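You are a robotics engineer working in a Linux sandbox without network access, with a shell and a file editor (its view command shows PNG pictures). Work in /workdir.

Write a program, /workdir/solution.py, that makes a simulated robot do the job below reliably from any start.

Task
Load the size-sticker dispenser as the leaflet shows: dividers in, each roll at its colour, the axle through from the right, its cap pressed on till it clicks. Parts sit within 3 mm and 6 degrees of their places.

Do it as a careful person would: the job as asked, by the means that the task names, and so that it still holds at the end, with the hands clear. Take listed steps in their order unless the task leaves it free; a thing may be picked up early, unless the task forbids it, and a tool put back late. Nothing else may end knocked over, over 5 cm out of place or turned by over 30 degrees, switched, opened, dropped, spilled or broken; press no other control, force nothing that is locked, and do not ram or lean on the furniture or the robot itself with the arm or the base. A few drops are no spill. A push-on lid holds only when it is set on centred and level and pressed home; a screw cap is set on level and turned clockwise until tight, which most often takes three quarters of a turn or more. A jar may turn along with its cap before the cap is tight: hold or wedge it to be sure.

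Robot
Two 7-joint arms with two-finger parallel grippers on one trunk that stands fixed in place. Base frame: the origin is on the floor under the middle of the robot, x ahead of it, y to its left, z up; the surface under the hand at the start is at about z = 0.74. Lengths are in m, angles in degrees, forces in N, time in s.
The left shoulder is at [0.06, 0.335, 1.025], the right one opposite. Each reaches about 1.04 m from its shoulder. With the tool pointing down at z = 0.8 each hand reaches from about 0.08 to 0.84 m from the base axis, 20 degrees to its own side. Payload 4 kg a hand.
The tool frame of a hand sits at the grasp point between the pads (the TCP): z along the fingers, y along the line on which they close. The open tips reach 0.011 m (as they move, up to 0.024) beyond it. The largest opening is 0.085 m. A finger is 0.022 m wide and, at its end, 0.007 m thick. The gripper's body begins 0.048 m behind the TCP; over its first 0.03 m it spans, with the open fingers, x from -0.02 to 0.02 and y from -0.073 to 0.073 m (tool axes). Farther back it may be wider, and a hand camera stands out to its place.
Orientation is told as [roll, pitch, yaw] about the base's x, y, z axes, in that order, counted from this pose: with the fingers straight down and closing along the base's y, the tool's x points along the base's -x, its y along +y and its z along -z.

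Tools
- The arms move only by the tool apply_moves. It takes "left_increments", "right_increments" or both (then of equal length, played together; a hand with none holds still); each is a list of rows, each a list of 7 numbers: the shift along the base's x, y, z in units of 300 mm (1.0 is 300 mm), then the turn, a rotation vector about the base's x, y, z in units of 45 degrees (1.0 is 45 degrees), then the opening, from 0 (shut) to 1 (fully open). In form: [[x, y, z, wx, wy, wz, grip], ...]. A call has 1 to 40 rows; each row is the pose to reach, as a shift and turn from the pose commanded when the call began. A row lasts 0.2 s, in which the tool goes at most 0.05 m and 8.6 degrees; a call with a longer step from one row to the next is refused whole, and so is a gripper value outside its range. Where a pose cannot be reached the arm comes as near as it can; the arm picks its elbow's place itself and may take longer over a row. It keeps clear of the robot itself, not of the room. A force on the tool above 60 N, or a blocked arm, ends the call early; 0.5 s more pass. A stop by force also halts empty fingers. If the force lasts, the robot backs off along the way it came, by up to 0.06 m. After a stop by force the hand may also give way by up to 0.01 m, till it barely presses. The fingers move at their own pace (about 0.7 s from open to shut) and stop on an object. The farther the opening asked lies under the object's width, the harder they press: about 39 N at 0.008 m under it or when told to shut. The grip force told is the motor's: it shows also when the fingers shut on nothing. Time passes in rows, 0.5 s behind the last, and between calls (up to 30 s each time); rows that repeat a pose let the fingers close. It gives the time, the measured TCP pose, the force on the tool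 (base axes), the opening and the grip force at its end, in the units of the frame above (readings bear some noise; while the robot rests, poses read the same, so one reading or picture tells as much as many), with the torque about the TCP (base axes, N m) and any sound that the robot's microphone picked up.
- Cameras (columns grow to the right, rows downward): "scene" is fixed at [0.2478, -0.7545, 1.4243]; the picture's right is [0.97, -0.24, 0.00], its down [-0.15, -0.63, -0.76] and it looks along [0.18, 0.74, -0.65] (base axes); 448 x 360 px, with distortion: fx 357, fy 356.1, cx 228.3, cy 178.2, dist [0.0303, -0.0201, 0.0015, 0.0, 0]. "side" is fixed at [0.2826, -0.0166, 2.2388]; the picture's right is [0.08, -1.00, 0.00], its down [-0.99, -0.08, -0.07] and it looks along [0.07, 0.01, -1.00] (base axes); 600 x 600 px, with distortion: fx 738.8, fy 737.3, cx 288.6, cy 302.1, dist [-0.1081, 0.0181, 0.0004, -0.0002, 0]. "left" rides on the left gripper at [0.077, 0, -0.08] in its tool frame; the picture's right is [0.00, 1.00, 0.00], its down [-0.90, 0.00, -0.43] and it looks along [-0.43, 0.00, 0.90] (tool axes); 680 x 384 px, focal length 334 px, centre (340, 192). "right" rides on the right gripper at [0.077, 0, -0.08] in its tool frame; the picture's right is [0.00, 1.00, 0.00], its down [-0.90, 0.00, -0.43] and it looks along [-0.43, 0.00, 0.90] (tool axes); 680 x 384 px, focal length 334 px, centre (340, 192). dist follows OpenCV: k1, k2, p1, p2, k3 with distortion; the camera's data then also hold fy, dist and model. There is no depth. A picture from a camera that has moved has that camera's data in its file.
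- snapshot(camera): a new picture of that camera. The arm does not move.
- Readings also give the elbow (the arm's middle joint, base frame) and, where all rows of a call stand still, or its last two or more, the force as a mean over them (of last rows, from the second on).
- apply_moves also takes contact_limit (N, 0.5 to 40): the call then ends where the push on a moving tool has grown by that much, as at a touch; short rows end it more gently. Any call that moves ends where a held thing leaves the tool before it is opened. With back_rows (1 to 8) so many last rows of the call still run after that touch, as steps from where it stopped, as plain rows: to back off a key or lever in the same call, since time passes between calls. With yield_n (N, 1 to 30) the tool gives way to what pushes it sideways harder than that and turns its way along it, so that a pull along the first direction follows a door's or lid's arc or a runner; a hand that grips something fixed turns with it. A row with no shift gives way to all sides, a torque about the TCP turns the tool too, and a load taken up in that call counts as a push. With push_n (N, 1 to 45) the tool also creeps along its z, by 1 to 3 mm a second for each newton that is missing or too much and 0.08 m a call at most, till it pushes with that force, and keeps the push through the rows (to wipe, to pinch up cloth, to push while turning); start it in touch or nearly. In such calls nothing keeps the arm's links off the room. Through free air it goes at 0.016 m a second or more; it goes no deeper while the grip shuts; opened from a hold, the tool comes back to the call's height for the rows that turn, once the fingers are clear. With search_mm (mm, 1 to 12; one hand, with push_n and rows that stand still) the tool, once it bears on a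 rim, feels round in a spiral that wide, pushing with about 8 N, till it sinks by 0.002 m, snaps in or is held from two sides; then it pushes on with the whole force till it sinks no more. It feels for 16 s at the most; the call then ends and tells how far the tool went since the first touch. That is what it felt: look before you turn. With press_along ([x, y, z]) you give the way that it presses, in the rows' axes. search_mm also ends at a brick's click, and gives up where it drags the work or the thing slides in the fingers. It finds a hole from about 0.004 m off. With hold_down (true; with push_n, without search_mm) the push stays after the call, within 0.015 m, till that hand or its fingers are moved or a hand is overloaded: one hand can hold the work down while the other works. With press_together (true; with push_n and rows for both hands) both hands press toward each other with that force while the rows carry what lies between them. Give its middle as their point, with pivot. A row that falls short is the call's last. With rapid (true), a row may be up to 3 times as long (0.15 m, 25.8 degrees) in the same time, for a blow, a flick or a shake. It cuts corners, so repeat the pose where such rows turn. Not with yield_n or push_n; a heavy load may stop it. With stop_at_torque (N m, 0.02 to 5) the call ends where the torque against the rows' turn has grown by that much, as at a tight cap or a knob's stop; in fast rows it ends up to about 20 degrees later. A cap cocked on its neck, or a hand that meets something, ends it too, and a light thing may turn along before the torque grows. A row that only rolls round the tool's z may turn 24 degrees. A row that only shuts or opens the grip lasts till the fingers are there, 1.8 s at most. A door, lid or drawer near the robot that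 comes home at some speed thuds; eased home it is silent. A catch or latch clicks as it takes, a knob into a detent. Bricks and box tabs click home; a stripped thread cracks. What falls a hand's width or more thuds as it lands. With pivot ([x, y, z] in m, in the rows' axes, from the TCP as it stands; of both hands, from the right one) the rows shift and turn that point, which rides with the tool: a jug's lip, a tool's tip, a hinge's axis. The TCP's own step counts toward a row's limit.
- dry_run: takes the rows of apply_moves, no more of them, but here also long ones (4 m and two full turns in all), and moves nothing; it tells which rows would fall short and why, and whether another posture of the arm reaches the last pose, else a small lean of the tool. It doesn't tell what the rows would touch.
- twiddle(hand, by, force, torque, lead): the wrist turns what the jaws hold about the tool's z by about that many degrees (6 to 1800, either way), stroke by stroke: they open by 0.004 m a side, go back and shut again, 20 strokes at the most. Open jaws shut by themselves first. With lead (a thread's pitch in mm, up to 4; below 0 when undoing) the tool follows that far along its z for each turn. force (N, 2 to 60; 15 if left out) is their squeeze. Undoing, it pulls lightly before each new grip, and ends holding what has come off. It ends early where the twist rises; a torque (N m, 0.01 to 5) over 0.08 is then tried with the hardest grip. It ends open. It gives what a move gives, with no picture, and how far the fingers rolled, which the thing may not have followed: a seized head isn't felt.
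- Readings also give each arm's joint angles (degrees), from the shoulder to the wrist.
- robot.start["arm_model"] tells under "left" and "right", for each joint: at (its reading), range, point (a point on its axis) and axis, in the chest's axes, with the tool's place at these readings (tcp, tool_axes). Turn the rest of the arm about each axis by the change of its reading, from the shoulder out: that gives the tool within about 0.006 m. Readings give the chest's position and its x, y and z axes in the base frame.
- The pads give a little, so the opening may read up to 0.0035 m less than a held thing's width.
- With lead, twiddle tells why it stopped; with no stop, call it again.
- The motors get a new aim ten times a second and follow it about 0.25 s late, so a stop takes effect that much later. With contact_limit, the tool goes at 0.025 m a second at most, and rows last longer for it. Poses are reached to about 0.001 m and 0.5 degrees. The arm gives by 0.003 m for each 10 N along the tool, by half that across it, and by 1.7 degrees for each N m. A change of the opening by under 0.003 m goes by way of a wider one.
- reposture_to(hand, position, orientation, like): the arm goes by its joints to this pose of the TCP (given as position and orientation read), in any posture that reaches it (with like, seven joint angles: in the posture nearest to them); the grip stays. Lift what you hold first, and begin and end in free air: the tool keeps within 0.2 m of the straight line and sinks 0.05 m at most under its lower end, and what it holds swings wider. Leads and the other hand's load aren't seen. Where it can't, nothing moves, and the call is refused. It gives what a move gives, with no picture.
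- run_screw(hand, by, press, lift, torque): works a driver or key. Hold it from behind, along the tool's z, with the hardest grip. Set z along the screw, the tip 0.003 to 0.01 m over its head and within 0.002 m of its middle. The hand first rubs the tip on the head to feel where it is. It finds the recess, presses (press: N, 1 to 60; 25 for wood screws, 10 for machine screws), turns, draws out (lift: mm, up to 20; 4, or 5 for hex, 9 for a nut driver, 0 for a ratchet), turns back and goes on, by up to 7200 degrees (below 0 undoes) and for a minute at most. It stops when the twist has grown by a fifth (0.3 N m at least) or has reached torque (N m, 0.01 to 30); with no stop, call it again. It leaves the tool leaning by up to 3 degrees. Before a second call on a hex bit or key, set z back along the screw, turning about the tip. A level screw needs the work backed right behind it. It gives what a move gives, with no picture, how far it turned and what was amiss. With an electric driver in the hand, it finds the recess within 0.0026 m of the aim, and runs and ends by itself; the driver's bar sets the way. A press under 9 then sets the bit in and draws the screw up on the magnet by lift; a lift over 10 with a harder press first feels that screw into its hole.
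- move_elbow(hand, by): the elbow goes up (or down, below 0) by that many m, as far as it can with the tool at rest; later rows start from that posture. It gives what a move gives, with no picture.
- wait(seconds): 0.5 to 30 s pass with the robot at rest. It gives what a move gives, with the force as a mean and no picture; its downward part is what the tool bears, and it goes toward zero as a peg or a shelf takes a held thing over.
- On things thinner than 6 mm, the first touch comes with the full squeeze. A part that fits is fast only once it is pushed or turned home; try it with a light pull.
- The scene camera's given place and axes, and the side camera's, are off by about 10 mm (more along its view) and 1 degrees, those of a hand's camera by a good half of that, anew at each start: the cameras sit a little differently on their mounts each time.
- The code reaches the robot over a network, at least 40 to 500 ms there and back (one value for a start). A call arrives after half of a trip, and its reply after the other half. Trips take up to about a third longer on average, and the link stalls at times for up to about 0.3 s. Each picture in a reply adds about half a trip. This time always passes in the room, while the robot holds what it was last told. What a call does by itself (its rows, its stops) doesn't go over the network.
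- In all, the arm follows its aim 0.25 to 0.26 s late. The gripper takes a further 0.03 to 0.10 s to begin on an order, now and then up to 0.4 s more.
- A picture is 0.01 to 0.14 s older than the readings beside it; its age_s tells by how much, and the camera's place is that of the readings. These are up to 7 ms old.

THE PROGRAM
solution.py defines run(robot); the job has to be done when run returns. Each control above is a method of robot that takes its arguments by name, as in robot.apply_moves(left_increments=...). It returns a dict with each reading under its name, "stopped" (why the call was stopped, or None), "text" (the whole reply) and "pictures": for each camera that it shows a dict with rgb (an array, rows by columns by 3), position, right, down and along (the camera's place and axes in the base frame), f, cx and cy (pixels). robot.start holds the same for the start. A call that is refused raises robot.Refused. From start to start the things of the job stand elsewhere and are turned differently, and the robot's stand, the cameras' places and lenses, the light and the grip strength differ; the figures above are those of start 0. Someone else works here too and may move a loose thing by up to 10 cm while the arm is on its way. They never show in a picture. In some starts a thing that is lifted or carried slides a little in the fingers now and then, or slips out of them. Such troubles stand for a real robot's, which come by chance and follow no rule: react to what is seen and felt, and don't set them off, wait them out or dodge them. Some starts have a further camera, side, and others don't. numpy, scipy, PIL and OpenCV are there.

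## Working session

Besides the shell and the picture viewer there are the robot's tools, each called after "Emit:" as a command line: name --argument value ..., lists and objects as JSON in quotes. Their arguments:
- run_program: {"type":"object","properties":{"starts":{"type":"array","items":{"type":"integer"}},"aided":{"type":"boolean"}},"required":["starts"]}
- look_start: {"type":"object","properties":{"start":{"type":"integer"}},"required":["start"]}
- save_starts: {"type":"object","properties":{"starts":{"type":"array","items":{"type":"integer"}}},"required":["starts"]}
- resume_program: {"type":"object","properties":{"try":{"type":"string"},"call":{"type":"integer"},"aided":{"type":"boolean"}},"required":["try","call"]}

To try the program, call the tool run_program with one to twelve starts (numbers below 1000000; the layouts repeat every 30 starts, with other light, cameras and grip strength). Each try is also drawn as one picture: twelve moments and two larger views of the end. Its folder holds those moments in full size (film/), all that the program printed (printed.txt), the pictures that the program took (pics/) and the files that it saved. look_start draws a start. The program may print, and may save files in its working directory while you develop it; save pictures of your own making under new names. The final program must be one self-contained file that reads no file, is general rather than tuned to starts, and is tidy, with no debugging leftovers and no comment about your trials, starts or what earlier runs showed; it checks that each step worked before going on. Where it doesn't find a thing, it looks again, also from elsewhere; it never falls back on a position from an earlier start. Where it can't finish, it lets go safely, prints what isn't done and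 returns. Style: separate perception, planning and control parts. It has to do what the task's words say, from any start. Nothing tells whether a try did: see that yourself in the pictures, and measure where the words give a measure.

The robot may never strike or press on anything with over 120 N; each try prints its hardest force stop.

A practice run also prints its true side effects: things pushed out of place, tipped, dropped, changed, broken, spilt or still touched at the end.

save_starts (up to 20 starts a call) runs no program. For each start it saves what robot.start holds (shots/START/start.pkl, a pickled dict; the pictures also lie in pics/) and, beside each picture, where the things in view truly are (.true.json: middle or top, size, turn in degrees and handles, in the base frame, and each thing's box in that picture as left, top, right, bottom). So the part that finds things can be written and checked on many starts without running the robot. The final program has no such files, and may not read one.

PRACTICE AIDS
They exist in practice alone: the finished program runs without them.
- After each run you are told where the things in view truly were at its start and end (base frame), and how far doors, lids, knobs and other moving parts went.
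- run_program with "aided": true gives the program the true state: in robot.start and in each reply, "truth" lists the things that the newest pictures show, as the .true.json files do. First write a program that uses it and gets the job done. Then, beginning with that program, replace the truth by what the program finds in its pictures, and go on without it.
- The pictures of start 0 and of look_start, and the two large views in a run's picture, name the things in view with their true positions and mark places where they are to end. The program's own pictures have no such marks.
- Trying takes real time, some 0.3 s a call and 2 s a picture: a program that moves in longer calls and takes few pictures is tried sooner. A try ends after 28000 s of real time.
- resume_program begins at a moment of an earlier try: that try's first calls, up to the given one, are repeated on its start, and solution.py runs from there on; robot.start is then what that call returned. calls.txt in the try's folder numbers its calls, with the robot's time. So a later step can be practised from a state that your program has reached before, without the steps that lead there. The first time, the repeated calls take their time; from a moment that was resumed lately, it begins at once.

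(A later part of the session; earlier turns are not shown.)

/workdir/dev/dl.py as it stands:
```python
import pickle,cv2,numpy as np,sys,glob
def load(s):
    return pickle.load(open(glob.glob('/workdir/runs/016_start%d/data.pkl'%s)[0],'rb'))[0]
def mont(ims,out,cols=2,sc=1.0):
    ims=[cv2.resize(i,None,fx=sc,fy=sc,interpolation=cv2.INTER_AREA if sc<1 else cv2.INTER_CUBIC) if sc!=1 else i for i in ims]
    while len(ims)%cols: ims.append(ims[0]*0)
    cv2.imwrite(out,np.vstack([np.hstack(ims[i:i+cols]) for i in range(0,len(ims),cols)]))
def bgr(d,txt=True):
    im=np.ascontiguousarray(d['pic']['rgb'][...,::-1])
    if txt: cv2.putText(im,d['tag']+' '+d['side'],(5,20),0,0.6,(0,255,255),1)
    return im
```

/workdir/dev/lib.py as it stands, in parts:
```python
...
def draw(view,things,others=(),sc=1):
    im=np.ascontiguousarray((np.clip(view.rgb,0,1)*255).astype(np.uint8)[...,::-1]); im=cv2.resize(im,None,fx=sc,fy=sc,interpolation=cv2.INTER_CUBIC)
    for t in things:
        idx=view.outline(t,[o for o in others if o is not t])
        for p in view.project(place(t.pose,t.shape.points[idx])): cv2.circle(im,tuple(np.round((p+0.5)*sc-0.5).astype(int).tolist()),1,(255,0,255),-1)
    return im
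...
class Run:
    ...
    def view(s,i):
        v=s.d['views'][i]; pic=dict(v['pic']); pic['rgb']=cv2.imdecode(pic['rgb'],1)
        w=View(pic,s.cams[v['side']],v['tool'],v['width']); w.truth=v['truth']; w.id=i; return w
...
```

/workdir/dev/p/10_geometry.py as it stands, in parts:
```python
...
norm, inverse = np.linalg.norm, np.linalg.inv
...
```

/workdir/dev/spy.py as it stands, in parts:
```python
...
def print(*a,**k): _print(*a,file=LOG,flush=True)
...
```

```bash
cd /workdir/dev; cat lib.py sm.py ed.py t_p.py; ls ../runs | tail -20; cat ../runs/026_start90/log.txt | head -150
```

```text
import sys,glob,time,pickle
for f in sorted(glob.glob('/workdir/dev/p/[0-3]*.py')): exec(compile(open(f).read(),f,'exec'))
from dl import load,mont,bgr
np.set_printoptions(precision=2,suppress=True,linewidth=200)
cv2.setNumThreads(1)
def mkview(d,mounts): return View(d['pic'],mounts[d['side']],d['tool'],d['width'])
def draw(view,things,others=(),sc=1):
    im=np.ascontiguousarray((np.clip(view.rgb,0,1)*255).astype(np.uint8)[...,::-1]); im=cv2.resize(im,None,fx=sc,fy=sc,interpolation=cv2.INTER_CUBIC)
    for t in things:
        idx=view.outline(t,[o for o in others if o is not t])
        for p in view.project(place(t.pose,t.shape.points[idx])): cv2.circle(im,tuple(np.round((p+0.5)*sc-0.5).astype(int).tolist()),1,(255,0,255),-1)
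    return im
def calib(D,verbose=True):
    mounts={d['side']:Camera(d['pic'],d['tool']) for d in D[:8]}
    f=find_labels(mkview(D[0],mounts),0.757); colours=[f[1][b][0] for b in range(6)]
    vs=[mkview(d,mounts) for i,d in enumerate(D) if d['tag']=='cal' or i in(0,14,15,16)]; t=time.time()
    L=calibrate(f[0],vs,colours,list(mounts.values()))
    if verbose: print('first',(f[0][:3,3]-D[0]['B'])*1000,colours[:2],'cal',(L.pose[:3,3]-D[0]['B'])*1000,turn_vector(L.pose[:3,:3]),[m.error*([1000]*3+[1]*3) for m in mounts.values()],'sup',np.array([support(L,[v],[]) for v in vs]),'%.1fs'%(time.time()-t))
    return mounts,L,colours

def cal016(s,D):
    e,P,colours=pickle.load(open('/workdir/tmp/cal016.pkl','rb'))[s]
    cams={d['side']:Camera(d['pic'],d['tool']) for d in D[:8]}
    for k in cams: cams[k].set_error(e[k])
    return cams,Thing(LABELS,P,'vivid'),colours

class Run:
    def __init__(s,name):
        s.d=pickle.load(open(glob.glob('/workdir/runs/%s/data.pkl'%name)[0],'rb')); s.cams={}; s.B=s.d['B']; s.events=s.d['events']; s.cache={}
        for v in s.d['views']:
            if v['side'] not in s.cams:
                s.cams[v['side']]=c=Camera(v['pic'],v['tool'])
                if s.d['cams']: c.set_error(s.d['cams'][v['side']])
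    def view(s,i):
        v=s.d['views'][i]; pic=dict(v['pic']); pic['rgb']=cv2.imdecode(pic['rgb'],1)
        w=View(pic,s.cams[v['side']],v['tool'],v['width']); w.truth=v['truth']; w.id=i; return w
    def bench(s,st,board=True):
        b=Bench(Thing(LABELS,st['labels'],'vivid'),st['colours'])
        b.parts={n:b.kit[n].at(p) for n,p in st['parts'].items()}; b.holders={n:Thing(HOLDERS[b.kit[n].shape],p) for n,p in st['holders'].items()}
        if board:
            ids=[e[2] for e in s.events if e[0]=='locate'][0]; b.map_board([s.view(i) for i in ids])
        return b
    def truth(s,b,views):
        n={DIVIDER:'divider',CAP:'end cap',AXLE:'axle'}.get(b.shape) or b.colour+' st'
        cen=place(b.pose,(b.shape.corners.max(0)+b.shape.corners.min(0))/2)
        tr=[t for v in views for t in v.truth or [] if n in t['name']]
        own='at %s tilt %.1f'%(((cen-s.B)/MM).round(1),angle(b.pose[:3,2] if b.shape is DIVIDER else b.pose[:3,1],Z))
        if not tr: return own
        t=min(tr[::-1],key=lambda t:round(norm(t['centre']-cen),3)); return own+' | err %s true tilt %.1f'%(((cen-t['centre'])*1000).round(1),t['tilt'])
import sys,re,glob
# compact view of harness logs: only what is out of the ordinary
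for d in sorted(glob.glob('/workdir/runs/%s'%sys.argv[1])):
    L=open(d+'/log.txt').read().split('\n'); print('=====',d.split('/')[-1],L[-2][:60]); last=''; name=''
    for l in L:
        l=re.sub(r'\s+',' ',l); show=False
        m=re.search(r'locate (.*?) v(\d+)-(\d+) ([\d.]+) (.*)',l)
        if m:
            name=m.group(1); n=int(m.group(3))-int(m.group(2))+1; e=re.search(r'err \[(.*?)\] true tilt ([\d.]+)',l)
            err=max(abs(float(x)) for x in e.group(1).split()) if e else 0
            tilt=float(e.group(2)) if e else 0
            odd=abs(tilt-(0 if 'divider' in name else 90))>4
            show='LOST' in l or err>(1.6 if n<6 else 6) or odd and n<6 or float(m.group(4))<0.5
            l=re.sub(r' yaw [-\d.]+ ?(SEATED)? [\d.]+s$',r' \1',l)
        elif 'PLAN' in l:
            last='%s: %s'%(name,l); show='none' in l or 'drop None' in l or not re.search(r'lean [012] cost',l)
            if show: l=last; last=''
        elif re.search('Setback|Not in|Trace|File|Error|TEST|held|!',l):
            show=True
            if last and 'held' not in l and 'snap' not in l: print('  (',last[:110]); last=''
        elif 'touch' in l:
            v=[float(x) for x in re.search(r'short \[(.*?)\]',l).group(1).split()]; show=max(map(abs,v))>11.5
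        elif 'track' in l: show='True' in l
        if show: print(' ',l[:150])
def ed(p,*pairs):
    p='/workdir/dev/p/'+p if not p.startswith('/') else p
    s=open(p).read()
    for a,b in zip(pairs[::2],pairs[1::2]):
        assert s.count(a)==1,(s.count(a),a)
        s=s.replace(a,b)
    open(p,'w').write(s)
from lib import *
def synth(B,stage=0):
    D=load(72); cams,L,colours=cal016(72,D); B0=D[0]['B']
    b=Bench(L,colours); b.map_board([mkview(d,cams) for d in D if d['tag']=='survey'])
    d=B-B0; b.labels=L.at(frame(B+[.05,0,.038])); b.floor=B[2]; b.board=Thing(Shape(Prism.box((-170,170),(-420,420),(-9,0)),spacing=1),frame(B))
    b.bare=np.roll(b.bare,np.round(d[:2]/0.004).astype(int),axis=(0,1))
    for k in range(5): b.parts['divider %d'%(k+1)]=b.kit['divider 1'].at(frame(B+[-0.06,0.2+0.04*k,0.03]))
    for c,y in dict(red=.27,yellow=-.34,green=-.2,blue=.34,purple=-.27,orange=.2).items(): b.parts[c+' roll']=b.kit[c+' roll'].at(frame(B+[0.1,y,0.028]))
    b.parts['axle']=b.kit['axle'].at(frame(B+[-0.06,-0.35,0.018])); b.parts['cap']=b.kit['cap'].at(frame(B+[-0.1,0.06,0.011]))
    for n in b.kit: b.note_holder(n)
    return b
def show(r,B):
    if r is None: return 'NONE'
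    p,goal,drop=r; put=goal@inverse(p.held.pose)
    return '%s w%.0f o%.0f yaw %.0f lean %.0f cost %.2f -> %s yaw %.0f lean %.0f drop %s strain %.2f %.2f'%(p.side,p.width/MM,p.opening/MM,yaw_and_lean(p.tool)[0],lean_of(p.tool),p.cost,((goal[:3,3]-B)/MM).round(),yaw_and_lean(put)[0],lean_of(put),drop,strain(p.side,p.tool),strain(p.side,put))
order=['divider %d'%(k+1) for k in range(5)]+[c+' roll' for c in 'red yellow green blue purple orange'.split()]+['axle','cap']
if __name__=='__main__':
  for B in ([.39,-.06,.749],[.49,-.26,.749],[.49,-.11,.749],[.39,-.26,.749]):
    B=np.array(B); b=synth(B); side='right'; print(B)
    for k,n in enumerate(order):
        seat=b.seats(b.kit[n])[k if k<5 else 0]; t=time.time()
        r=Planner(b,n).plan([seat],{s:0.3*(s!=side) for s in SHOULDERS}); print('  ',n,show(r,B),'%.1fs'%(time.time()-t))
        b.parts[n]=b.kit[n].at(seat)
        if r: side=r[0].side
021_start5
021_start60
022_start5
022_start60
023_start36
024_start104
024_start115
024_start61
024_start66
024_start72
024_start90
025_start36
026_start10
026_start31
026_start42
026_start44
026_start61
026_start66
026_start72
026_start90
[32 62s] dispenser [389.82 -59.86 749.45] [ 0.   -0.    0.01] [array([-1.7 ,  0.26,  3.13,  0.36, -0.4 ,  0.68]), array([ 7.83, -3.07, -2.56,  0.5 ,  0.1 , -0.43])]
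[47 88s]   locate red roll v13-19 0.88 at [100.2 269.9  28.4] tilt 89.9 yaw 180.0 | err [0.  0.1 0.9] true tilt 90.0 yaw 0.0  3.0s
[47 88s]   locate yellow roll v13-19 0.82 at [ 100.4 -339.8   27.4] tilt 90.8 yaw 179.9 | err [ 0.2  0.4 -0.1] true tilt 90.0 yaw 0.0  3.2s
[47 88s]   locate green roll v13-19 0.84 at [ 100.3 -199.8   27.5] tilt 90.3 yaw -180.0 | err [ 0.1  0.3 -0. ] true tilt 90.0 yaw 0.0  4.0s
[47 88s]   locate blue roll v13-19 0.89 at [100.1 339.4  29.3] tilt 91.0 yaw -0.1 | err [-0.1 -0.4  1.8] true tilt 90.0 yaw 0.0  3.3s
[47 88s]   locate purple roll v13-19 0.86 at [ 100.3 -270.1   27.4] tilt 89.9 yaw -179.9 | err [ 0.1  0.1 -0.1] true tilt 90.0 yaw 0.0  3.5s
[47 88s]   locate orange roll v13-19 0.86 at [100.2 199.9  28.3] tilt 89.8 yaw 179.9 | err [0.  0.1 0.8] true tilt 90.0 yaw 0.0  4.0s
[47 88s]   locate divider 1 v13-19 0.57 at [-59.6 239.7  40.1] tilt 1.0 yaw 0.2 | err [ 0.2 -0.2  1.6] true tilt 0.0 yaw -90.0  10.3s
[47 88s]   locate divider 2 v13-19 0.63 at [-59.7 319.7  40.3] tilt 0.1 yaw 179.9 | err [ 0.2 -0.1  1.8] true tilt 0.0 yaw -90.0  4.6s
[47 88s]   locate divider 3 v13-19 0.58 at [-59.1 200.2  41.7] tilt 1.6 yaw -179.7 | err [0.7 0.3 3.1] true tilt 0.0 yaw -90.0  10.4s
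[47 88s]   locate divider 4 v13-19 0.73 at [-59.8 279.9  39.1] tilt 0.3 yaw -0.0 | err [0.  0.1 0.5] true tilt 0.0 yaw -90.0  4.3s
[47 88s]   locate divider 5 v13-19 0.79 at [-59.6 359.6  39.7] tilt 0.4 yaw 0.1 | err [ 0.2 -0.3  1.2] true tilt 0.0 yaw -90.0  4.2s
[47 88s]   locate axle v13-19 0.61 at [ -59.8 -234.8   17.3] tilt 90.2 yaw 179.9 | err [ 1.  20.4 -0.2] true tilt 90.0 yaw 180.0  18.4s
[47 88s]   locate cap v13-19 0.81 at [-99.   59.9  10.4] tilt 90.4 yaw 0.3 | err [-0.1 -0.  -0.1] true tilt 90.0 yaw 0.0  4.7s
[53 128s]   locate divider 3 v20-22 0.70 at [-60.4 199.8  38.8] tilt 0.6 yaw -179.9 | err [-0.6 -0.   0.3] true tilt 0.0 yaw -90.0  0.1s
[53 128s] PLAN right w4 o22 yaw -180 lean 1 cost 0.28 -> [ 50. -64.  38.] yaw -180 lean 0 drop 0.0 0.3s
[57 137s]     grip 4.0 miss [0.23 0.25 0.08] F [ 0.3  0.1 -0.1]
[62 152s]     touch right short [-0.2 -0.3  6.1] [-1.2 -0.2  1. ]
[71 164s]   locate divider 3 v24-26 0.73 at [ 50.2 -64.   46.8] tilt 0.6 yaw 179.7 | err [-0.9  0.1  0.3] true tilt 0.0 yaw -90.0 SEATED 0.1s
[77 172s]   locate divider 1 v27-29 0.68 at [-60.4 239.8  38.6] tilt 0.7 yaw 0.1 | err [-0.6 -0.1  0. ] true tilt 0.0 yaw -90.0  0.1s
[77 172s] PLAN right w4 o22 yaw -180 lean 1 cost 0.29 -> [ 50. -32.  38.] yaw -180 lean 0 drop 0.0 0.2s
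[81 181s]     grip 3.9 miss [ 0.58 -0.29 -0.25] F [-0.1 -0.3 -0.4]
[86 197s]     touch right short [-0.1  0.4  8.6] [-0.6  0.8 -0.7]
[95 208s]   locate divider 1 v31-33 0.76 at [ 50.6 -31.9  46.7] tilt 1.3 yaw -0.1 | err [-0.6  0.2  0.1] true tilt 0.0 yaw -90.0 SEATED 0.1s
[101 217s]   locate divider 4 v34-36 0.70 at [-60.4 280.   39. ] tilt 0.7 yaw 0.1 | err [-0.6  0.2  0.4] true tilt 0.0 yaw -90.0  0.1s
[101 217s] PLAN right w4 o22 yaw -180 lean 1 cost 0.30 -> [50.  0. 38.] yaw -180 lean 0 drop 0.0 0.3s
[105 226s]     grip 4.2 miss [-0.12  0.18 -0.58] F [ 0.2  0.2 -0.7]
[110 240s]     touch right short [ 0.7 -0.  24.4] [ 1.2 -0.3  0.1]
[113 247s]     touch right short [ 0.1 -0.2 25. ] [ 1.2 -0.3  0.5]
[116 253s]     touch right short [-0.3  0.6 25.2] [ 0.9  0.  -0.3]
[119 258s]     touch right short [-0.9 -0.3 29.9] [-0.4 -0.2 -0.4]
[122 264s]     touch right short [-0.9  0.5 26.8] [-0.4  1.9  0.8]
Setback: the part does not go into its seat.
[125 272s]     touch right short [-0.1 -0.3 11.7] [-0.1 -0.7 -0.1]
[144 304s]   locate red roll v38-44 0.89 at [100.2 269.9  28. ] tilt 89.9 yaw 179.8 | err [0.  0.  0.5] true tilt 90.0 yaw 0.0  0.2s
[144 304s]   locate yellow roll v38-44 0.85 at [ 100.4 -339.8   27.9] tilt 90.4 yaw -179.8 | err [0.2 0.4 0.3] true tilt 90.0 yaw 0.0  0.2s
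[144 304s]   locate green roll v38-44 0.84 at [ 100.2 -199.9   27.7] tilt 90.3 yaw 179.9 | err [-0.   0.2  0.1] true tilt 90.0 yaw 0.0  0.2s
[144 304s]   locate blue roll v38-44 0.88 at [100.3 339.6  28.2] tilt 90.6 yaw -0.0 | err [ 0.1 -0.2  0.6] true tilt 90.0 yaw 0.0  0.2s
[144 304s]   locate purple roll v38-44 0.81 at [ 100.3 -270.    27.7] tilt 90.2 yaw 179.8 | err [0.1 0.2 0.2] true tilt 90.0 yaw 0.0  0.2s
[144 304s]   locate orange roll v38-44 0.86 at [100.1 199.8  28.3] tilt 89.8 yaw -180.0 | err [-0.  -0.   0.7] true tilt 90.0 yaw 0.0  0.2s
[144 304s]   locate divider 1 v38-44 0.75 at [ 50.7 -31.9  46.9] tilt 0.8 yaw -0.2 | err [-0.5  0.2  0.3] true tilt 0.0 yaw -90.0 SEATED 0.2s
[144 304s]   locate divider 2 v38-44 0.69 at [-59.5 319.9  38.8] tilt 1.2 yaw -179.8 | err [0.3 0.1 0.2] true tilt 0.0 yaw -90.0  0.1s
[144 304s]   locate divider 3 v38-44 0.74 at [ 50.6 -64.1  46.9] tilt 1.0 yaw 179.8 | err [0.4 0.1 0.4] true tilt 0.0 yaw -90.0 SEATED 0.1s
[144 304s]   locate divider 5 v38-44 0.69 at [-59.7 360.   38.8] tilt 0.8 yaw 0.1 | err [0.1 0.1 0.2] true tilt 0.0 yaw -90.0  0.1s
[144 304s]   locate axle v38-44 0.54 at [ -58.9 -280.4   19.1] tilt 90.8 yaw 0.5 | err [  1.9 -25.3   1.6] true tilt 90.0 yaw 180.0  17.0s
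[144 304s]   locate cap v38-44 0.80 at [-99.6  59.8   9.9] tilt 90.2 yaw -0.4 | err [-0.8 -0.1 -0.7] true tilt 90.0 yaw 0.0  0.6s
[144 304s]   locate divider 4 v38-44 0.52 at [-65.2 -22.9  45.3] tilt 3.2 yaw -89.6 | err [0.7 0.3 6.7] true tilt 0.0 yaw -180.0  9.2s
[150 342s]   locate divider 4 v45-47 0.61 at [-64.9 -22.7  44.6] tilt 2.6 yaw -89.6 | err [1.  0.5 6.1] true tilt 0.0 yaw -180.0  0.1s
[150 342s] PLAN right w4 o22 yaw -90 lean 3 cost 0.33 -> [50. 64. 38.] yaw 0 lean 0 drop 0.0 0.2s
[154 354s]     grip 3.9 miss [ 0.08 -0.76  0.2 ] F [ 0.2  0.2 -0.7]
[159 368s]     touch right short [ 0.5 -0.6  7.7] [-0.5 -0.1  1.2]
[169 384s]   locate divider 4 v49-51 0.72 at [50.4 63.7 46.8] tilt 0.8 yaw 0.1 | err [-0.8 -0.2  0.2] true tilt 0.0 yaw -90.0 SEATED 0.1s
[175 394s]   locate divider 2 v52-54 0.67 at [-60.1 319.7  38.8] tilt 0.6 yaw -179.9 | err [-0.3 -0.2  0.2] true tilt 0.0 yaw -90.0  0.1s
[175 394s] PLAN right w4 o22 yaw -180 lean 1 cost 0.31 -> [50.  0. 38.] yaw -180 lean 0 drop 0.0 0.2s
[179 402s]     grip 3.8 miss [-0.47  0.76  0.55] F [ 0.3 -0.3 -0.7]
[184 419s]     touch right short [-0.9  0.2  1.5] [ 0.  -0.3  0.7]
[193 431s]   locate divider 2 v56-58 0.74 at [49.3  0.  47. ] tilt 1.2 yaw -180.0 | err [-0.9  0.1  0.4] true tilt 0.0 yaw -90.0 SEATED 0.1s
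[200 442s]   locate divider 5 v59-61 0.73 at [-60.1 359.7  39. ] tilt 0.7 yaw 0.0 | err [-0.3 -0.1  0.5] true tilt 0.0 yaw -90.0  0.1s
[200 442s] PLAN left w4 o22 yaw -180 lean 1 cost 0.52 -> [50. 32. 38.] yaw -180 lean 0 drop 0.0 0.3s
[204 451s]     grip 4.1 miss [-0.48 -0.27  0.18] F [-0.1  0.8 -0.4]
[207 458s]   track False v62 [50.  0. 38.] 0.01
[212 474s]     touch left short [ 0.4 -0.   2.2] [ 0.4 -0.9  0.3]
[221 485s]   locate divider 5 v64-66 0.81 at [49.7 32.  46.8] tilt 1.2 yaw 0.1 | err [-0.4  0.2  0.2] true tilt 0.0 yaw -90.0 SEATED 0.1s
[227 494s]   locate red roll v67-69 0.89 at [100.3 269.9  28.4] tilt 90.2 yaw -179.9 | err [0.1 0.1 0.8] true tilt 90.0 yaw 0.0  0.1s
[227 494s] PLAN left w56 o77 yaw 90 lean 0 cost 0.23 -> [50. 80. 38.] yaw 90 lean 0 drop 0.009000000000000001 0.4s
[231 505s]     grip 55.7 miss [ 0.16 -0.15  0.23] F [-0.5  0.5  0.4]
[236 520s]     touch left short [ 0.2 -0.2 -0.1] [ 0.3 -0.4  0.2]
[245 534s]   locate red roll v71-73 0.85 at [50.3 80.4 38.8] tilt 90.4 yaw -179.9 | err [0.1 0.6 0.2] true tilt 90.0 yaw -180.0 SEATED 0.1s
[252 546s]   locate yellow roll v74-76 0.91 at [  99.9 -339.9   27.5] tilt 90.1 yaw -179.9 | err [-0.3  0.2 -0.1] true tilt 90.0 yaw 0.0  0.1s
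[252 546s] PLAN right w56 o77 yaw -90 lean 0 cost 0.30 -> [50. 48. 38.] yaw -90 lean 0 drop 0.009000000000000001 0.5s
[256 557s]     grip 55.6 miss [0.45 0.55 0.83] F [ 0.8 -0.2  0.6]
[270 586s]   locate yellow roll v78-80 0.79 at [49.9 47.2 38.1] tilt 89.9 yaw -180.0 | err [-0.3  0.4 -0.5] true tilt 90.0 yaw -179.0 SEATED 0.1s
[276 594s]   locate green roll v81-83 0.85 at [ 100.2 -199.9   28. ] tilt 90.1 yaw 180.0 | err [-0.   0.2  0.4] true tilt 90.0 yaw 0.0  0.1s
[276 594s] PLAN right w56 o77 yaw -90 lean 0 cost 0.25 -> [50. 16. 38.] yaw -90 lean 0 drop 0.009000000000000001 0.4s
[280 605s]     grip 55.9 miss [-0.38 -0.3   0.24] F [-0.2  0.  -0.5]
[294 632s]   locate green roll v85-87 0.76 at [50.1 16.4 38.1] tilt 89.7 yaw -179.9 | err [-0.1 -0.5 -0.5] true tilt 90.0 yaw -179.0 SEATED 0.1s
[301 644s]   locate blue roll v88-90 0.86 at [100.2 339.9  27.9] tilt 90.3 yaw 0.0 | err [0.  0.1 0.3] true tilt 90.0 yaw 0.0  0.1s
[301 644s] PLAN left w56 o77 yaw 90 lean 0 cost 0.25 -> [ 50. -16.  38.] yaw 90 lean 0 drop 0.009000000000000001 0.4s
[305 655s]     grip 55.3 miss [1.08 0.71 0.64] F [-1.   0.  -0.1]
[319 684s]   locate blue roll v92-94 0.80 at [ 50.  -16.   38.4] tilt 89.5 yaw 0.2 | err [-0.1  0.2 -0.2] true tilt 90.0 yaw -172.0 SEATED 0.1s
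[326 698s]   locate purple roll v95-97 0.84 at [ 100.2 -269.9   27.7] tilt 90.2 yaw 180.0 | err [-0.   0.3  0.2] true tilt 90.0 yaw 0.0  0.1s
[326 698s] PLAN right w56 o77 yaw -90 lean 0 cost 0.27 -> [ 50. -48.  38.] yaw -90 lean 0 drop 0.009000000000000001 0.3s
[330 709s]     grip 55.6 miss [-0.07  0.22  0.68] F [ 0.3 -0.5 -0.2]
[344 737s]   locate purple roll v99-101 0.77 at [ 50.  -47.3  38.2] tilt 90.3 yaw -179.8 | err [-0.1 -0.2 -0.3] true tilt 90.0 yaw 180.0 SEATED 0.1s
[350 746s]   locate orange roll v102-104 0.82 at [100.2 199.8  28. ] tilt 89.8 yaw 180.0 | err [ 0.  -0.1  0.4] true tilt 90.0 yaw 0.0  0.1s
[350 746s] PLAN right w56 o77 yaw -90 lean 0 cost 0.20 -> [ 50. -80.  38.] yaw -90 lean 0 drop 0.009000000000000001 0.6s
[354 757s]     grip 55.6 miss [0.38 0.58 0.04] F [ 0.1 -0.5 -0.9]
[368 786s]   locate orange roll v106-108 0.75 at [ 50.2 -79.2  38.8] tilt 89.4 yaw 179.8 | err [-0.  -0.   0.2] true tilt 90.0 yaw 0.0 SEATED 0.1s
[374 792s]   locate axle v109-111 0.78 at [ -61.3 -254.9   16. ] tilt 90.5 yaw 0.1 | err [-0.5  0.3 -1.6] true tilt 90.0 yaw 180.0  2.4s
[374 792s] PLAN right w22 o50 yaw -90 lean 0 cost 0.54 -> [ 50. -98.  38.] yaw -90 lean 0 drop 0.0 0.1s
[378 805s]     grip 21.4 miss [1.16 0.73 0.33] F [0.6 0.6 0.3]
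[386 820s]   held v113 [ 0.07 -2.14 -0.36] turn [-0.02 -0.   -0.04] sup 0.76 at [  51.2 -231.7   37.2] tilt 90.0 yaw 0.1 | err [ 0.  -2.6 -0.3] true tilt 90.0 yaw 180.0
[390 849s]     touch right short [  0.2 -10.4   0.1] [ 0.6 -0.2 -1.3]
[400 862s]   locate axle v115-117 0.86 at [50.  -3.5 38. ] tilt 90.0 yaw 0.0 | err [-0.2  0.6  0.4] true tilt 90.0 yaw -180.0 SEATED 0.8s
[406 871s]   locate cap v118-120 0.84 at [-99.2  59.8  10.4] tilt 89.5 yaw 0.0 | err [-0.3 -0.1 -0.2] true tilt 90.0 yaw 0.0  0.1s
[406 871s]   bore 0.00
[408 876s]   bore 1.00
[408 876s] PLAN left w22 o46 yaw 90 lean 1 cost 0.60 -> [ 50.  108.5  38. ] yaw 90 lean 0 drop 0.0 0.2s
[413 892s]     grip 21.7 miss [ 0.34 -1.18  0.95] F [0.5 0.  0.1]
[419 908s]     grip 21.6 miss [-0.04  1.37  0.47] F [ 0.4 -0.1 -0.1]
[420 908s]   held v122 [-0.    0.    0.32] turn [0. 0. 0.] sup 0.62 at [ 48.7 142.6  39.6] tilt 90.1 yaw 0.0 | err [ 0.6 -0.3  0.1] true tilt 91.0 yaw 5.0
      [424] ! snap  ['heard: snap']
[435 939s]   locate cap v123-124 1.03 at [ 50. 109.  38.] tilt 90.0 yaw 0.0 | err [0.8 0.1 0.4] true tilt 90.0 yaw 0.0 SEATED 0.1s
The dispenser is loaded.
[437 946s] end
```

View /workdir/start0/pics/000_scene.png

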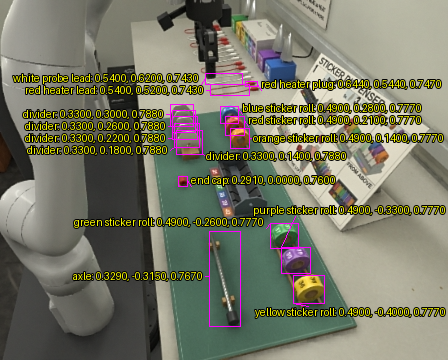

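```bash
cd /workdir/dev; cat calls.py; python3 calls.py 026_start90 101 128 divider | cut -c1-330
```

```text
from lib import *
r=Run(sys.argv[1]); a,b=int(sys.argv[2]),int(sys.argv[3]); keys=sys.argv[4:]
for i,(n,kw,o) in enumerate(r.d['log'],1):
    if not a<=i<=b: continue
    tr=[(t['name'][:7],((np.array(t['centre'])-r.B)*1000).round(1).tolist(),t.get('tilt'),t.get('yaw')) for t in o.get('truth') or [] if any(k in t['name'] for k in keys)]
    if n!='apply_moves': print(i,n,kw if n!='reposture_to' else '',tr); continue
    for s in ('left','right'):
      if s+'_increments' in kw:
        print(i,s[0],len(kw[s+'_increments']),kw.get('contact_limit') or '',((np.array(o[s+'_position'])-r.B)*1000).round(1),o[s+'_orientation'],'F',o[s+'_ft_force'],'w%.1f'%(o[s+'_grip_width']*1000),o.get('heard') or '',(o['stopped'] or '').replace('the force on the tool changed by as much as was asked','TOUCH').replace('stopped in ','')[:40],tr)
101 snapshot {'camera': 'right'} [('divider', [-59.8, 359.9, 38.6], 0, -90.0), ('divider', [-59.8, 319.9, 38.6], 0, -90.0), ('divider', [-59.8, 279.9, 38.6], 0, -90.0), ('divider', [51.2, -32.1, 46.6], 0, -90.0), ('divider', [51.2, -64.1, 46.6], 0, -90.0)]
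102 r 7  [-62.1 279.3 130. ] [-0.1, 0.6, 179.6] F [0.5, 0.4, 1.3] w85.0   [('divider', [-59.8, 359.9, 38.6], 0, -90.0), ('divider', [-59.8, 319.9, 38.6], 0, -90.0), ('divider', [-59.8, 279.9, 38.6], 0, -90.0), ('divider', [51.2, -32.1, 46.6], 0, -90.0), ('divider', [51.2, -64.1, 46.6], 0, -90.0)]
103 r 1  [-62.1 279.6 130.4] [0.3, 0.7, 179.6] F [0.2, 1.1, -0.2] w21.4   [('divider', [-59.8, 359.9, 38.6], 0, -90.0), ('divider', [-59.8, 319.9, 38.6], 0, -90.0), ('divider', [-59.8, 279.9, 38.6], 0, -90.0), ('divider', [51.2, -32.1, 46.6], 0, -90.0), ('divider', [51.2, -64.1, 46.6], 0, -90.0)]
104 r 16 4 [-61.1 279.9  69.2] [0.2, 0.6, -179.5] F [0.0, 0.8, 0.0] w21.4   [('divider', [-59.8, 359.9, 38.6], 0, -90.0), ('divider', [-59.8, 319.9, 38.6], 0, -90.0), ('divider', [-59.8, 279.9, 38.6], 0, -90.0), ('divider', [51.2, -32.1, 46.6], 0, -90.0), ('divider', [51.2, -64.1, 46.6], 0, -90.0)]
105 r 1  [-60.9 280.2  69.5] [0.2, 0.6, -179.5] F [0.2, 0.2, -0.7] w4.2   [('divider', [-59.8, 359.9, 38.6], 0, -90.0), ('divider', [-59.8, 319.9, 38.6], 0, -90.0), ('divider', [-60.8, 279.9, 38.6], 0, -90.0), ('divider', [51.2, -32.1, 46.6], 0, -90.0), ('divider', [51.2, -64.1, 46.6], 0, -90.0)]
106 r 5 10 [-61.4 280.6  91.9] [0.2, 0.6, -179.5] F [0.6, 0.5, -1.1] w4.2   [('divider', [-59.8, 359.9, 38.6], 0, -90.0), ('divider', [-59.8, 319.9, 38.6], 0, -90.0), ('divider', [-61.8, 280.9, 60.6], 0, -90.0), ('divider', [51.2, -32.1, 46.6], 0, -90.0), ('divider', [51.2, -64.1, 46.6], 0, -90.0)]
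107 r 22  [ 48.3   2.6 127.4] [0.3, 0.2, -180.0] F [-1.4, 0.3, -0.3] w4.2   [('divider', [-59.8, 359.9, 38.6], 0, -90.0), ('divider', [-59.8, 319.9, 38.6], 0, -90.0), ('divider', [48.2, 1.9, 90.6], 1, -90.0), ('divider', [51.2, -32.1, 46.6], 0, -90.0), ('divider', [51.2, -64.1, 46.6], 0, -90.0)]
108 snapshot {'camera': 'right'} [('divider', [-59.8, 359.9, 38.6], 0, -90.0), ('divider', [-59.8, 319.9, 38.6], 0, -90.0), ('divider', [48.2, 1.9, 90.6], 1, -90.0), ('divider', [51.2, -32.1, 46.6], 0, -90.0), ('divider', [51.2, -64.1, 46.6], 0, -90.0)]
109 r 11  [ 50.5  -1.2 112. ] [-0.1, 0.0, 180.0] F [0.2, -0.4, -0.5] w4.2   [('divider', [-59.8, 359.9, 38.6], 0, -90.0), ('divider', [-59.8, 319.9, 38.6], 0, -90.0), ('divider', [50.2, -1.1, 74.6], 1, -90.0), ('divider', [51.2, -32.1, 46.6], 0, -90.0), ('divider', [51.2, -64.1, 46.6], 0, -90.0)]
110 r 27 3 [50.4 -0.  99.6] [-0.1, 0.1, -180.0] F [1.2, -0.3, 0.1] w4.2  row 19 (right hand): TOUCH; the commande [('divider', [-59.8, 359.9, 38.6], 0, -90.0), ('divider', [-59.8, 319.9, 38.6], 0, -90.0), ('divider', [50.2, -0.1, 62.6], 1, -90.0), ('divider', [51.2, -32.1, 46.6], 0, -90.0), ('divider', [51.2, -64.1, 46.6], 0, -9
111 r 3  [ 49.6  -0.  111. ] [-0.1, 0.0, 180.0] F [-0.2, 0.3, -0.1] w4.2   [('divider', [-59.8, 359.9, 38.6], 0, -90.0), ('divider', [-59.8, 319.9, 38.6], 0, -90.0), ('divider', [49.2, -0.1, 73.6], 1, -90.0), ('divider', [51.2, -32.1, 46.6], 0, -90.0), ('divider', [51.2, -64.1, 46.6], 0, -90.0)]
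112 r 1  [ 49.7   0.2 112. ] [-0.1, 0.0, 180.0] F [0.1, -0.5, 1.2] w4.2   [('divider', [-59.8, 359.9, 38.6], 0, -90.0), ('divider', [-59.8, 319.9, 38.6], 0, -90.0), ('divider', [49.2, 0.9, 74.6], 1, -90.0), ('divider', [51.2, -32.1, 46.6], 0, -90.0), ('divider', [51.2, -64.1, 46.6], 0, -90.0)]
113 r 27 3 [ 49.8   0.4 100.2] [-0.1, 0.1, 180.0] F [1.2, -0.3, 0.5] w4.2  row 18 (right hand): TOUCH; the commande [('divider', [-59.8, 359.9, 38.6], 0, -90.0), ('divider', [-59.8, 319.9, 38.6], 0, -90.0), ('divider', [49.2, -0.1, 63.6], 1, -90.0), ('divider', [51.2, -32.1, 46.6], 0, -90.0), ('divider', [51.2, -64.1, 46.6], 0, 
114 r 3  [ 50.3   1.2 113.2] [-0.2, 0.0, 180.0] F [0.8, -0.1, -0.5] w4.2   [('divider', [-59.8, 359.9, 38.6], 0, -90.0), ('divider', [-59.8, 319.9, 38.6], 0, -90.0), ('divider', [49.2, 0.9, 76.6], 1, -90.0), ('divider', [51.2, -32.1, 46.6], 0, -90.0), ('divider', [51.2, -64.1, 46.6], 0, -90.0)]
115 r 2  [ 49.2  -0.8 111.9] [0.4, 0.1, -179.9] F [0.5, 0.3, -0.6] w4.2   [('divider', [-59.8, 359.9, 38.6], 0, -90.0), ('divider', [-59.8, 319.9, 38.6], 0, -90.0), ('divider', [48.2, -1.1, 74.6], 1, -90.0), ('divider', [51.2, -32.1, 46.6], 0, -90.0), ('divider', [51.2, -64.1, 46.6], 0, -90.0)]
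116 r 27 3 [ 49.4  -0.  100.4] [0.3, 0.3, -180.0] F [0.9, 0.0, -0.3] w4.2  row 19 (right hand): TOUCH; the commande [('divider', [-59.8, 359.9, 38.6], 0, -90.0), ('divider', [-59.8, 319.9, 38.6], 0, -90.0), ('divider', [49.2, -0.1, 63.6], 1, -90.0), ('divider', [51.2, -32.1, 46.6], 0, -90.0), ('divider', [50.2, -64.1, 46.6], 0, 
117 r 3  [ 50.4  -0.8 112.8] [0.3, 0.1, -180.0] F [-1.0, -0.2, 0.2] w4.2   [('divider', [-59.8, 359.9, 38.6], 0, -90.0), ('divider', [-59.8, 319.9, 38.6], 0, -90.0), ('divider', [50.2, -1.1, 75.6], 1, -90.0), ('divider', [51.2, -32.1, 46.6], 0, -90.0), ('divider', [50.2, -64.1, 46.6], 0, -90.0)]
118 r 2  [ 49.1   1.2 111.4] [-0.1, 0.0, -179.5] F [-0.5, 0.2, -0.3] w4.2   [('divider', [-59.8, 359.9, 38.6], 0, -90.0), ('divider', [-59.8, 319.9, 38.6], 0, -90.0), ('divider', [48.2, 0.9, 74.6], 1, -90.0), ('divider', [51.2, -32.1, 46.6], 0, -90.0), ('divider', [50.2, -64.1, 46.6], 0, -90.0)]
119 r 27 3 [ 48.8   0.9 105.1] [-0.1, 0.0, -179.5] F [-0.4, -0.2, -0.4] w4.2  row 11 (right hand): TOUCH; the commande [('divider', [-59.8, 359.9, 38.6], 0, -90.0), ('divider', [-59.8, 319.9, 38.6], 0, -90.0), ('divider', [48.2, 0.9, 67.6], 1, -90.0), ('divider', [51.2, -32.1, 46.6], 0, -90.0), ('divider', [50.2, -64.1, 46.6], 0
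120 r 2  [ 49.8   1.5 112.8] [-0.1, 0.0, -179.5] F [0.7, 0.1, 0.3] w4.2   [('divider', [-59.8, 359.9, 38.6], 0, -90.0), ('divider', [-59.8, 319.9, 38.6], 0, -90.0), ('divider', [49.2, 1.9, 75.6], 1, -90.0), ('divider', [51.2, -32.1, 46.6], 0, -90.0), ('divider', [50.2, -64.1, 46.6], 0, -90.0)]
121 r 2  [ 50.   -1.5 111.5] [0.0, -0.3, 179.7] F [-0.4, 0.0, -0.6] w4.2   [('divider', [-59.8, 359.9, 38.6], 0, -90.0), ('divider', [-59.8, 319.9, 38.6], 0, -90.0), ('divider', [49.2, -2.1, 74.6], 1, -90.0), ('divider', [51.2, -32.1, 46.6], 0, -90.0), ('divider', [50.2, -64.1, 46.6], 0, -90.0)]
122 r 26 3 [ 48.8  -0.7 102. ] [0.1, -0.1, 179.9] F [-0.4, 1.9, 0.8] w4.2  row 16 (right hand): TOUCH; the commande [('divider', [-59.8, 359.9, 38.6], 0, -90.0), ('divider', [-59.8, 319.9, 38.6], 0, -90.0), ('divider', [48.2, -0.1, 64.6], 1, -90.0), ('divider', [51.2, -32.1, 46.6], 0, -90.0), ('divider', [50.2, -64.1, 46.6], 0, 
123 r 3  [ 48.7  -0.8 112.1] [0.2, 0.0, 179.8] F [0.6, 0.2, 0.7] w4.2   [('divider', [-59.8, 359.9, 38.6], 0, -90.0), ('divider', [-59.8, 319.9, 38.6], 0, -90.0), ('divider', [48.2, -1.1, 74.6], 1, -90.0), ('divider', [51.2, -32.1, 46.6], 0, -90.0), ('divider', [50.2, -64.1, 46.6], 0, -90.0)]
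124 r 22  [-66.7 -23.1  85.4] [-0.1, 0.0, 90.3] F [-0.6, 0.2, -0.3] w4.2   [('divider', [-59.8, 359.9, 38.6], 0, -90.0), ('divider', [-59.8, 319.9, 38.6], 0, -90.0), ('divider', [-66.8, -22.1, 48.6], 1, -180.0), ('divider', [51.2, -32.1, 46.6], 0, -90.0), ('divider', [50.2, -64.1, 46.6], 0, -90.0)]
125 r 15 2 [-65.9 -24.1  75.9] [-0.1, 0.1, 90.3] F [-0.1, -0.7, -0.1] w4.2  row 9 (right hand): TOUCH; the commanded [('divider', [-59.8, 359.9, 38.6], 0, -90.0), ('divider', [-59.8, 319.9, 38.6], 0, -90.0), ('divider', [-65.8, -23.1, 38.6], 1, -180.0), ('divider', [51.2, -32.1, 46.6], 0, -90.0), ('divider', [50.2, -64.1, 46.6],
126 r 1  [-66. -23.  76.] [-0.1, 0.1, 90.3] F [0.3, -0.6, -0.4] w13.8   [('divider', [-59.8, 359.9, 38.6], 0, -90.0), ('divider', [-59.8, 319.9, 38.6], 0, -90.0), ('divider', [-66.8, -23.1, 38.6], 2, -180.0), ('divider', [51.2, -32.1, 46.6], 0, -90.0), ('divider', [50.2, -64.1, 46.6], 0, -90.0)]
127 r 5  [-66.3 -23.8 135.3] [-0.1, 0.1, 90.3] F [-0.6, -0.1, 0.9] w13.8   [('divider', [-59.8, 359.9, 38.6], 0, -90.0), ('divider', [-59.8, 319.9, 38.6], 0, -90.0), ('divider', [-65.8, -23.1, 38.6], 0, -180.0), ('divider', [51.2, -32.1, 46.6], 0, -90.0), ('divider', [50.2, -64.1, 46.6], 0, -90.0)]
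128 r 19  [ -58.7 -490.7  301. ] [0.1, 0.2, 179.8] F [-0.5, 0.1, -0.5] w13.8   [('divider', [-59.8, 359.9, 38.6], 0, -90.0), ('divider', [-59.8, 319.9, 38.6], 0, -90.0), ('divider', [-65.8, -23.1, 38.6], 0, -180.0), ('divider', [51.2, -32.1, 46.6], 0, -90.0), ('divider', [50.2, -64.1, 46.6], 0, -90.0)]
```

```bash
cd /workdir/dev; cat > t.py <<'E'
from lib import *
r=Run('026_start90')
ims=[]
for i in (37,30,25,32):
    v=r.view(i); ims.append(draw(v,[],sc=1))
cv2.imwrite('/workdir/tmp/a.png',np.vstack([np.hstack(ims[:2]),np.hstack(ims[2:])]))
v=r.view(25); im=draw(v,[],sc=3); cv2.imwrite('/workdir/tmp/b.png',im[100:900,400:1700])
E
python3 t.py
```

```text
(no output)
```

View /workdir/tmp/a.png

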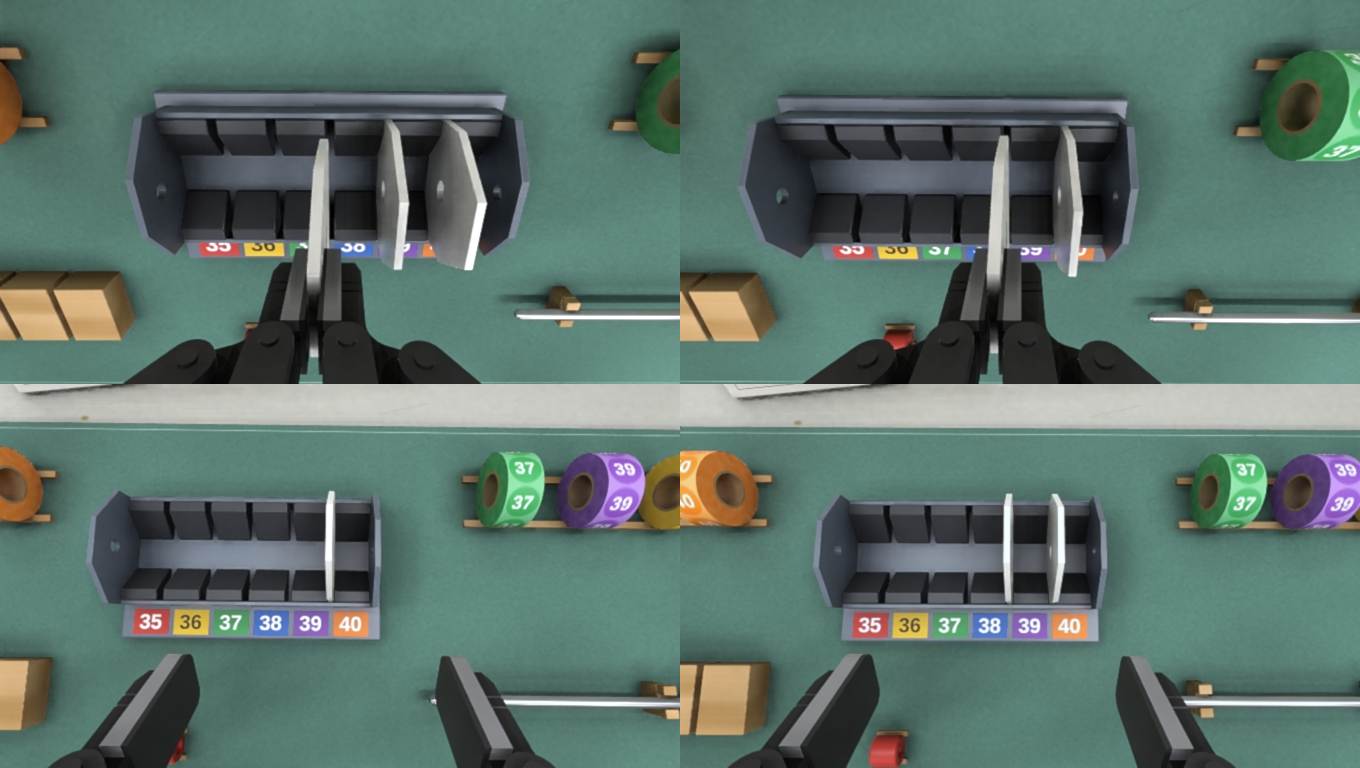

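View /workdir/tmp/b.png

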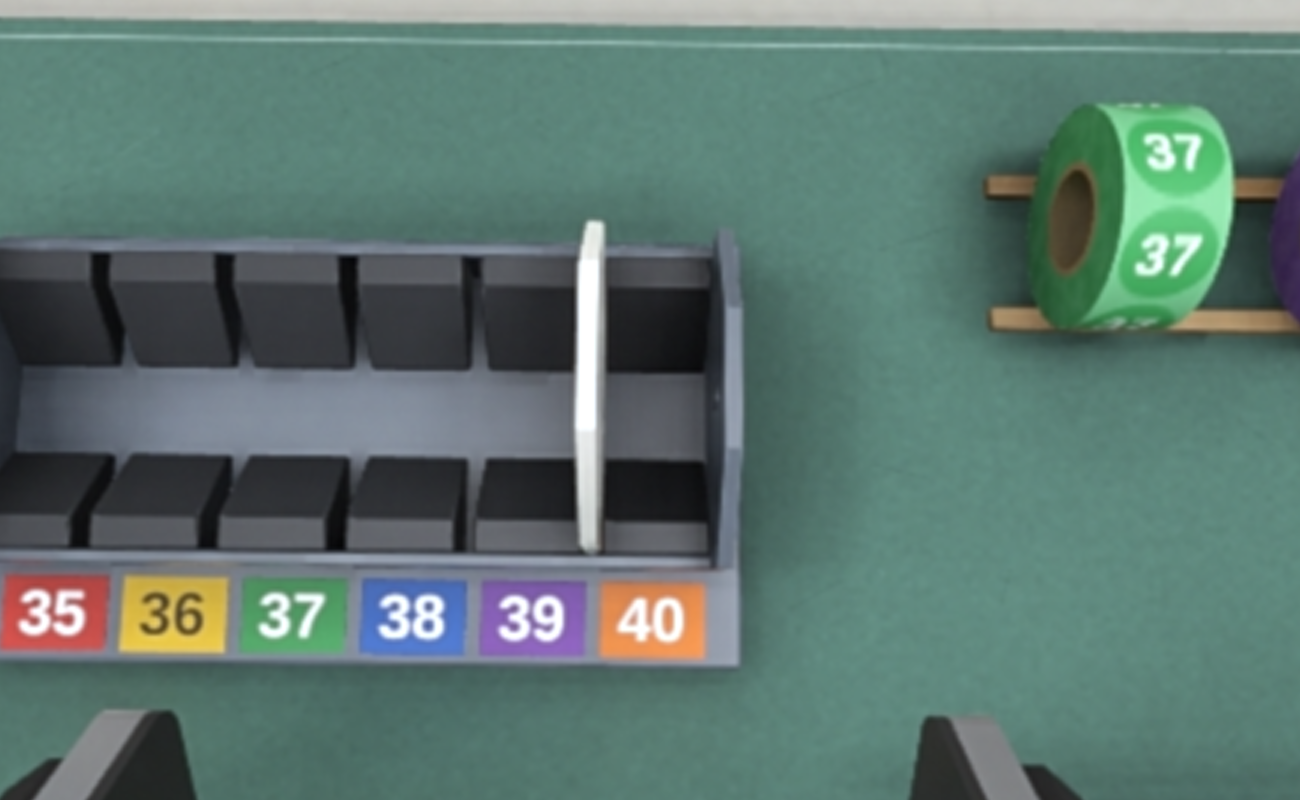

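```bash
cd /workdir/dev; cat > t.py <<'E'
from lib import *
import re
for d in sorted(glob.glob('/workdir/runs/02[1-6]_*')):
    try: r=Run(d.split('/')[-1])
    except Exception as e: continue
    if r.B is None: continue
    B=np.round(r.B,2); B[2]=0.749
    out=[]
    for i,(n,kw,o) in enumerate(r.d['log'],1):
        if n=='apply_moves' and kw.get('contact_limit')==3:
            s='left' if 'left_increments' in kw else 'right'
            if o[s+'_grip_width']>0.006: continue
            p=(np.array(o[s+'_position'])-B)*1000
            tr=[t for t in o.get('truth') or [] if 'divider' in t['name']]
            if not tr: out.append('(%.1f z%.1f)'%(p[0],p[2])); continue
            t=min(tr,key=lambda t:norm(np.array(t['centre'])[:2]-np.array(o[s+'_position'])[:2]))
            c=(np.array(t['centre'])-B)*1000
            out.append('%s x%.1f/%.0f dy%.1f h%.0f sl%.0f t%d'%(s[0],p[0],c[0],(p[1]+16)%32-16,c[2]-47,p[2]-c[2]-31,t['tilt']))
    print(d[-12:],' | '.join(out))
E
python3 t.py
```

```text
s/021_start1 r x51.2/50 dy0.0 h0 sl1 t1 | r x50.0/50 dy0.6 h0 sl1 t1 | r x49.6/50 dy-0.5 h0 sl0 t1 | r x51.5/51 dy0.3 h1 sl1 t1
/021_start36 r x50.7/51 dy-0.4 h0 sl0 t0 | r x50.9/51 dy-0.3 h0 sl0 t1 | r x49.9/50 dy-0.1 h0 sl0 t1 | r x50.5/51 dy0.1 h0 sl-0 t1 | r x50.3/50 dy0.3 h0 sl1 t0
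s/021_start5 r x49.7/50 dy-1.0 h21 sl2 t1 | r x49.5/50 dy0.3 h0 sl2 t0 | r x49.6/50 dy-0.1 h0 sl1 t0 | r x51.0/50 dy0.4 h0 sl1 t0 | r x49.0/50 dy0.5 h0 sl1 t0
/021_start60 r x51.3/51 dy-0.4 h0 sl-0 t0 | r x50.5/51 dy0.2 h9 sl-1 t1 | r x49.3/50 dy0.0 h0 sl0 t0 | r x49.9/50 dy0.1 h0 sl1 t1
/023_start36 
024_start104 
024_start115 
/024_start61 
/024_start66 
/024_start72 
/024_start90 
/025_start36 
/026_start10 r x50.1/51 dy0.1 h1 sl2 t1 | r x49.7/50 dy-0.4 h0 sl0 t1 | r x50.4/50 dy0.1 h1 sl-0 t1 | r x50.5/50 dy0.0 h1 sl-0 t1 | r x49.9/50 dy-0.4 h1 sl1 t2
/026_start31 r x49.9/50 dy0.2 h1 sl1 t1 | r x50.4/50 dy0.3 h0 sl1 t0 | r x49.8/50 dy0.1 h0 sl1 t1 | r x50.7/51 dy0.2 h1 sl1 t1 | r x50.4/51 dy0.2 h0 sl1 t0
/026_start42 r x48.9/50 dy0.4 h0 sl1 t0 | r x49.7/50 dy0.6 h0 sl1 t1 | r x50.2/51 dy0.3 h0 sl1 t1 | r x49.6/50 dy0.1 h19 sl-1 t1 | r x49.8/50 dy0.4 h19 sl-1 t1 | r x49.4/50 dy-0.1 h0 sl-0 t1 | r x51.3/50 dy0.4 h1 sl-0 t1
/026_start44 r x50.0/50 dy0.8 h0 sl-0 t0 | r x51.4/51 dy1.0 h21 sl1 t1 | r x50.7/51 dy0.0 h0 sl1 t0 | r x51.1/50 dy0.8 h0 sl0 t0 | r x48.9/50 dy0.9 h0 sl2 t1 | l x49.5/50 dy0.5 h0 sl0 t0
/026_start61 r x49.5/50 dy0.1 h0 sl0 t1 | r x50.1/50 dy0.1 h0 sl1 t0 | r x51.0/50 dy0.0 h0 sl1 t1 | r x50.9/51 dy0.4 h1 sl-1 t1 | r x51.2/51 dy0.0 h1 sl-0 t1
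/026_start66 r x51.0/51 dy0.1 h0 sl1 t1 | r x50.1/51 dy0.3 h0 sl1 t0 | r x49.3/50 dy-0.3 h0 sl1 t1 | r x50.5/50 dy0.3 h0 sl2 t0 | l x49.5/50 dy-0.2 h0 sl1 t0
/026_start72 r x50.4/50 dy0.0 h1 sl1 t1 | r x49.6/50 dy-0.1 h0 sl1 t1 | r x50.7/51 dy0.2 h0 sl2 t0 | r x49.9/50 dy0.2 h0 sl1 t0 | r x50.5/51 dy-0.3 h1 sl0 t1
/026_start90 r x49.9/50 dy-0.2 h0 sl4 t1 | r x50.3/51 dy0.5 h0 sl7 t0 | r x50.2/50 dy0.1 h16 sl6 t1 | r x49.6/49 dy0.5 h17 sl6 t1 | r x49.2/49 dy0.1 h17 sl6 t1 | r x48.6/48 dy1.0 h21 sl7 t1 | r x48.6/48 dy-0.6 h18 sl6 t1 | r x51.0/51 dy-0.5 h0 sl6 t0 | r x48.5/50 dy0.3 h0 sl1 t0 | l x49.6/50 dy0.1 h0 sl1 t1
```

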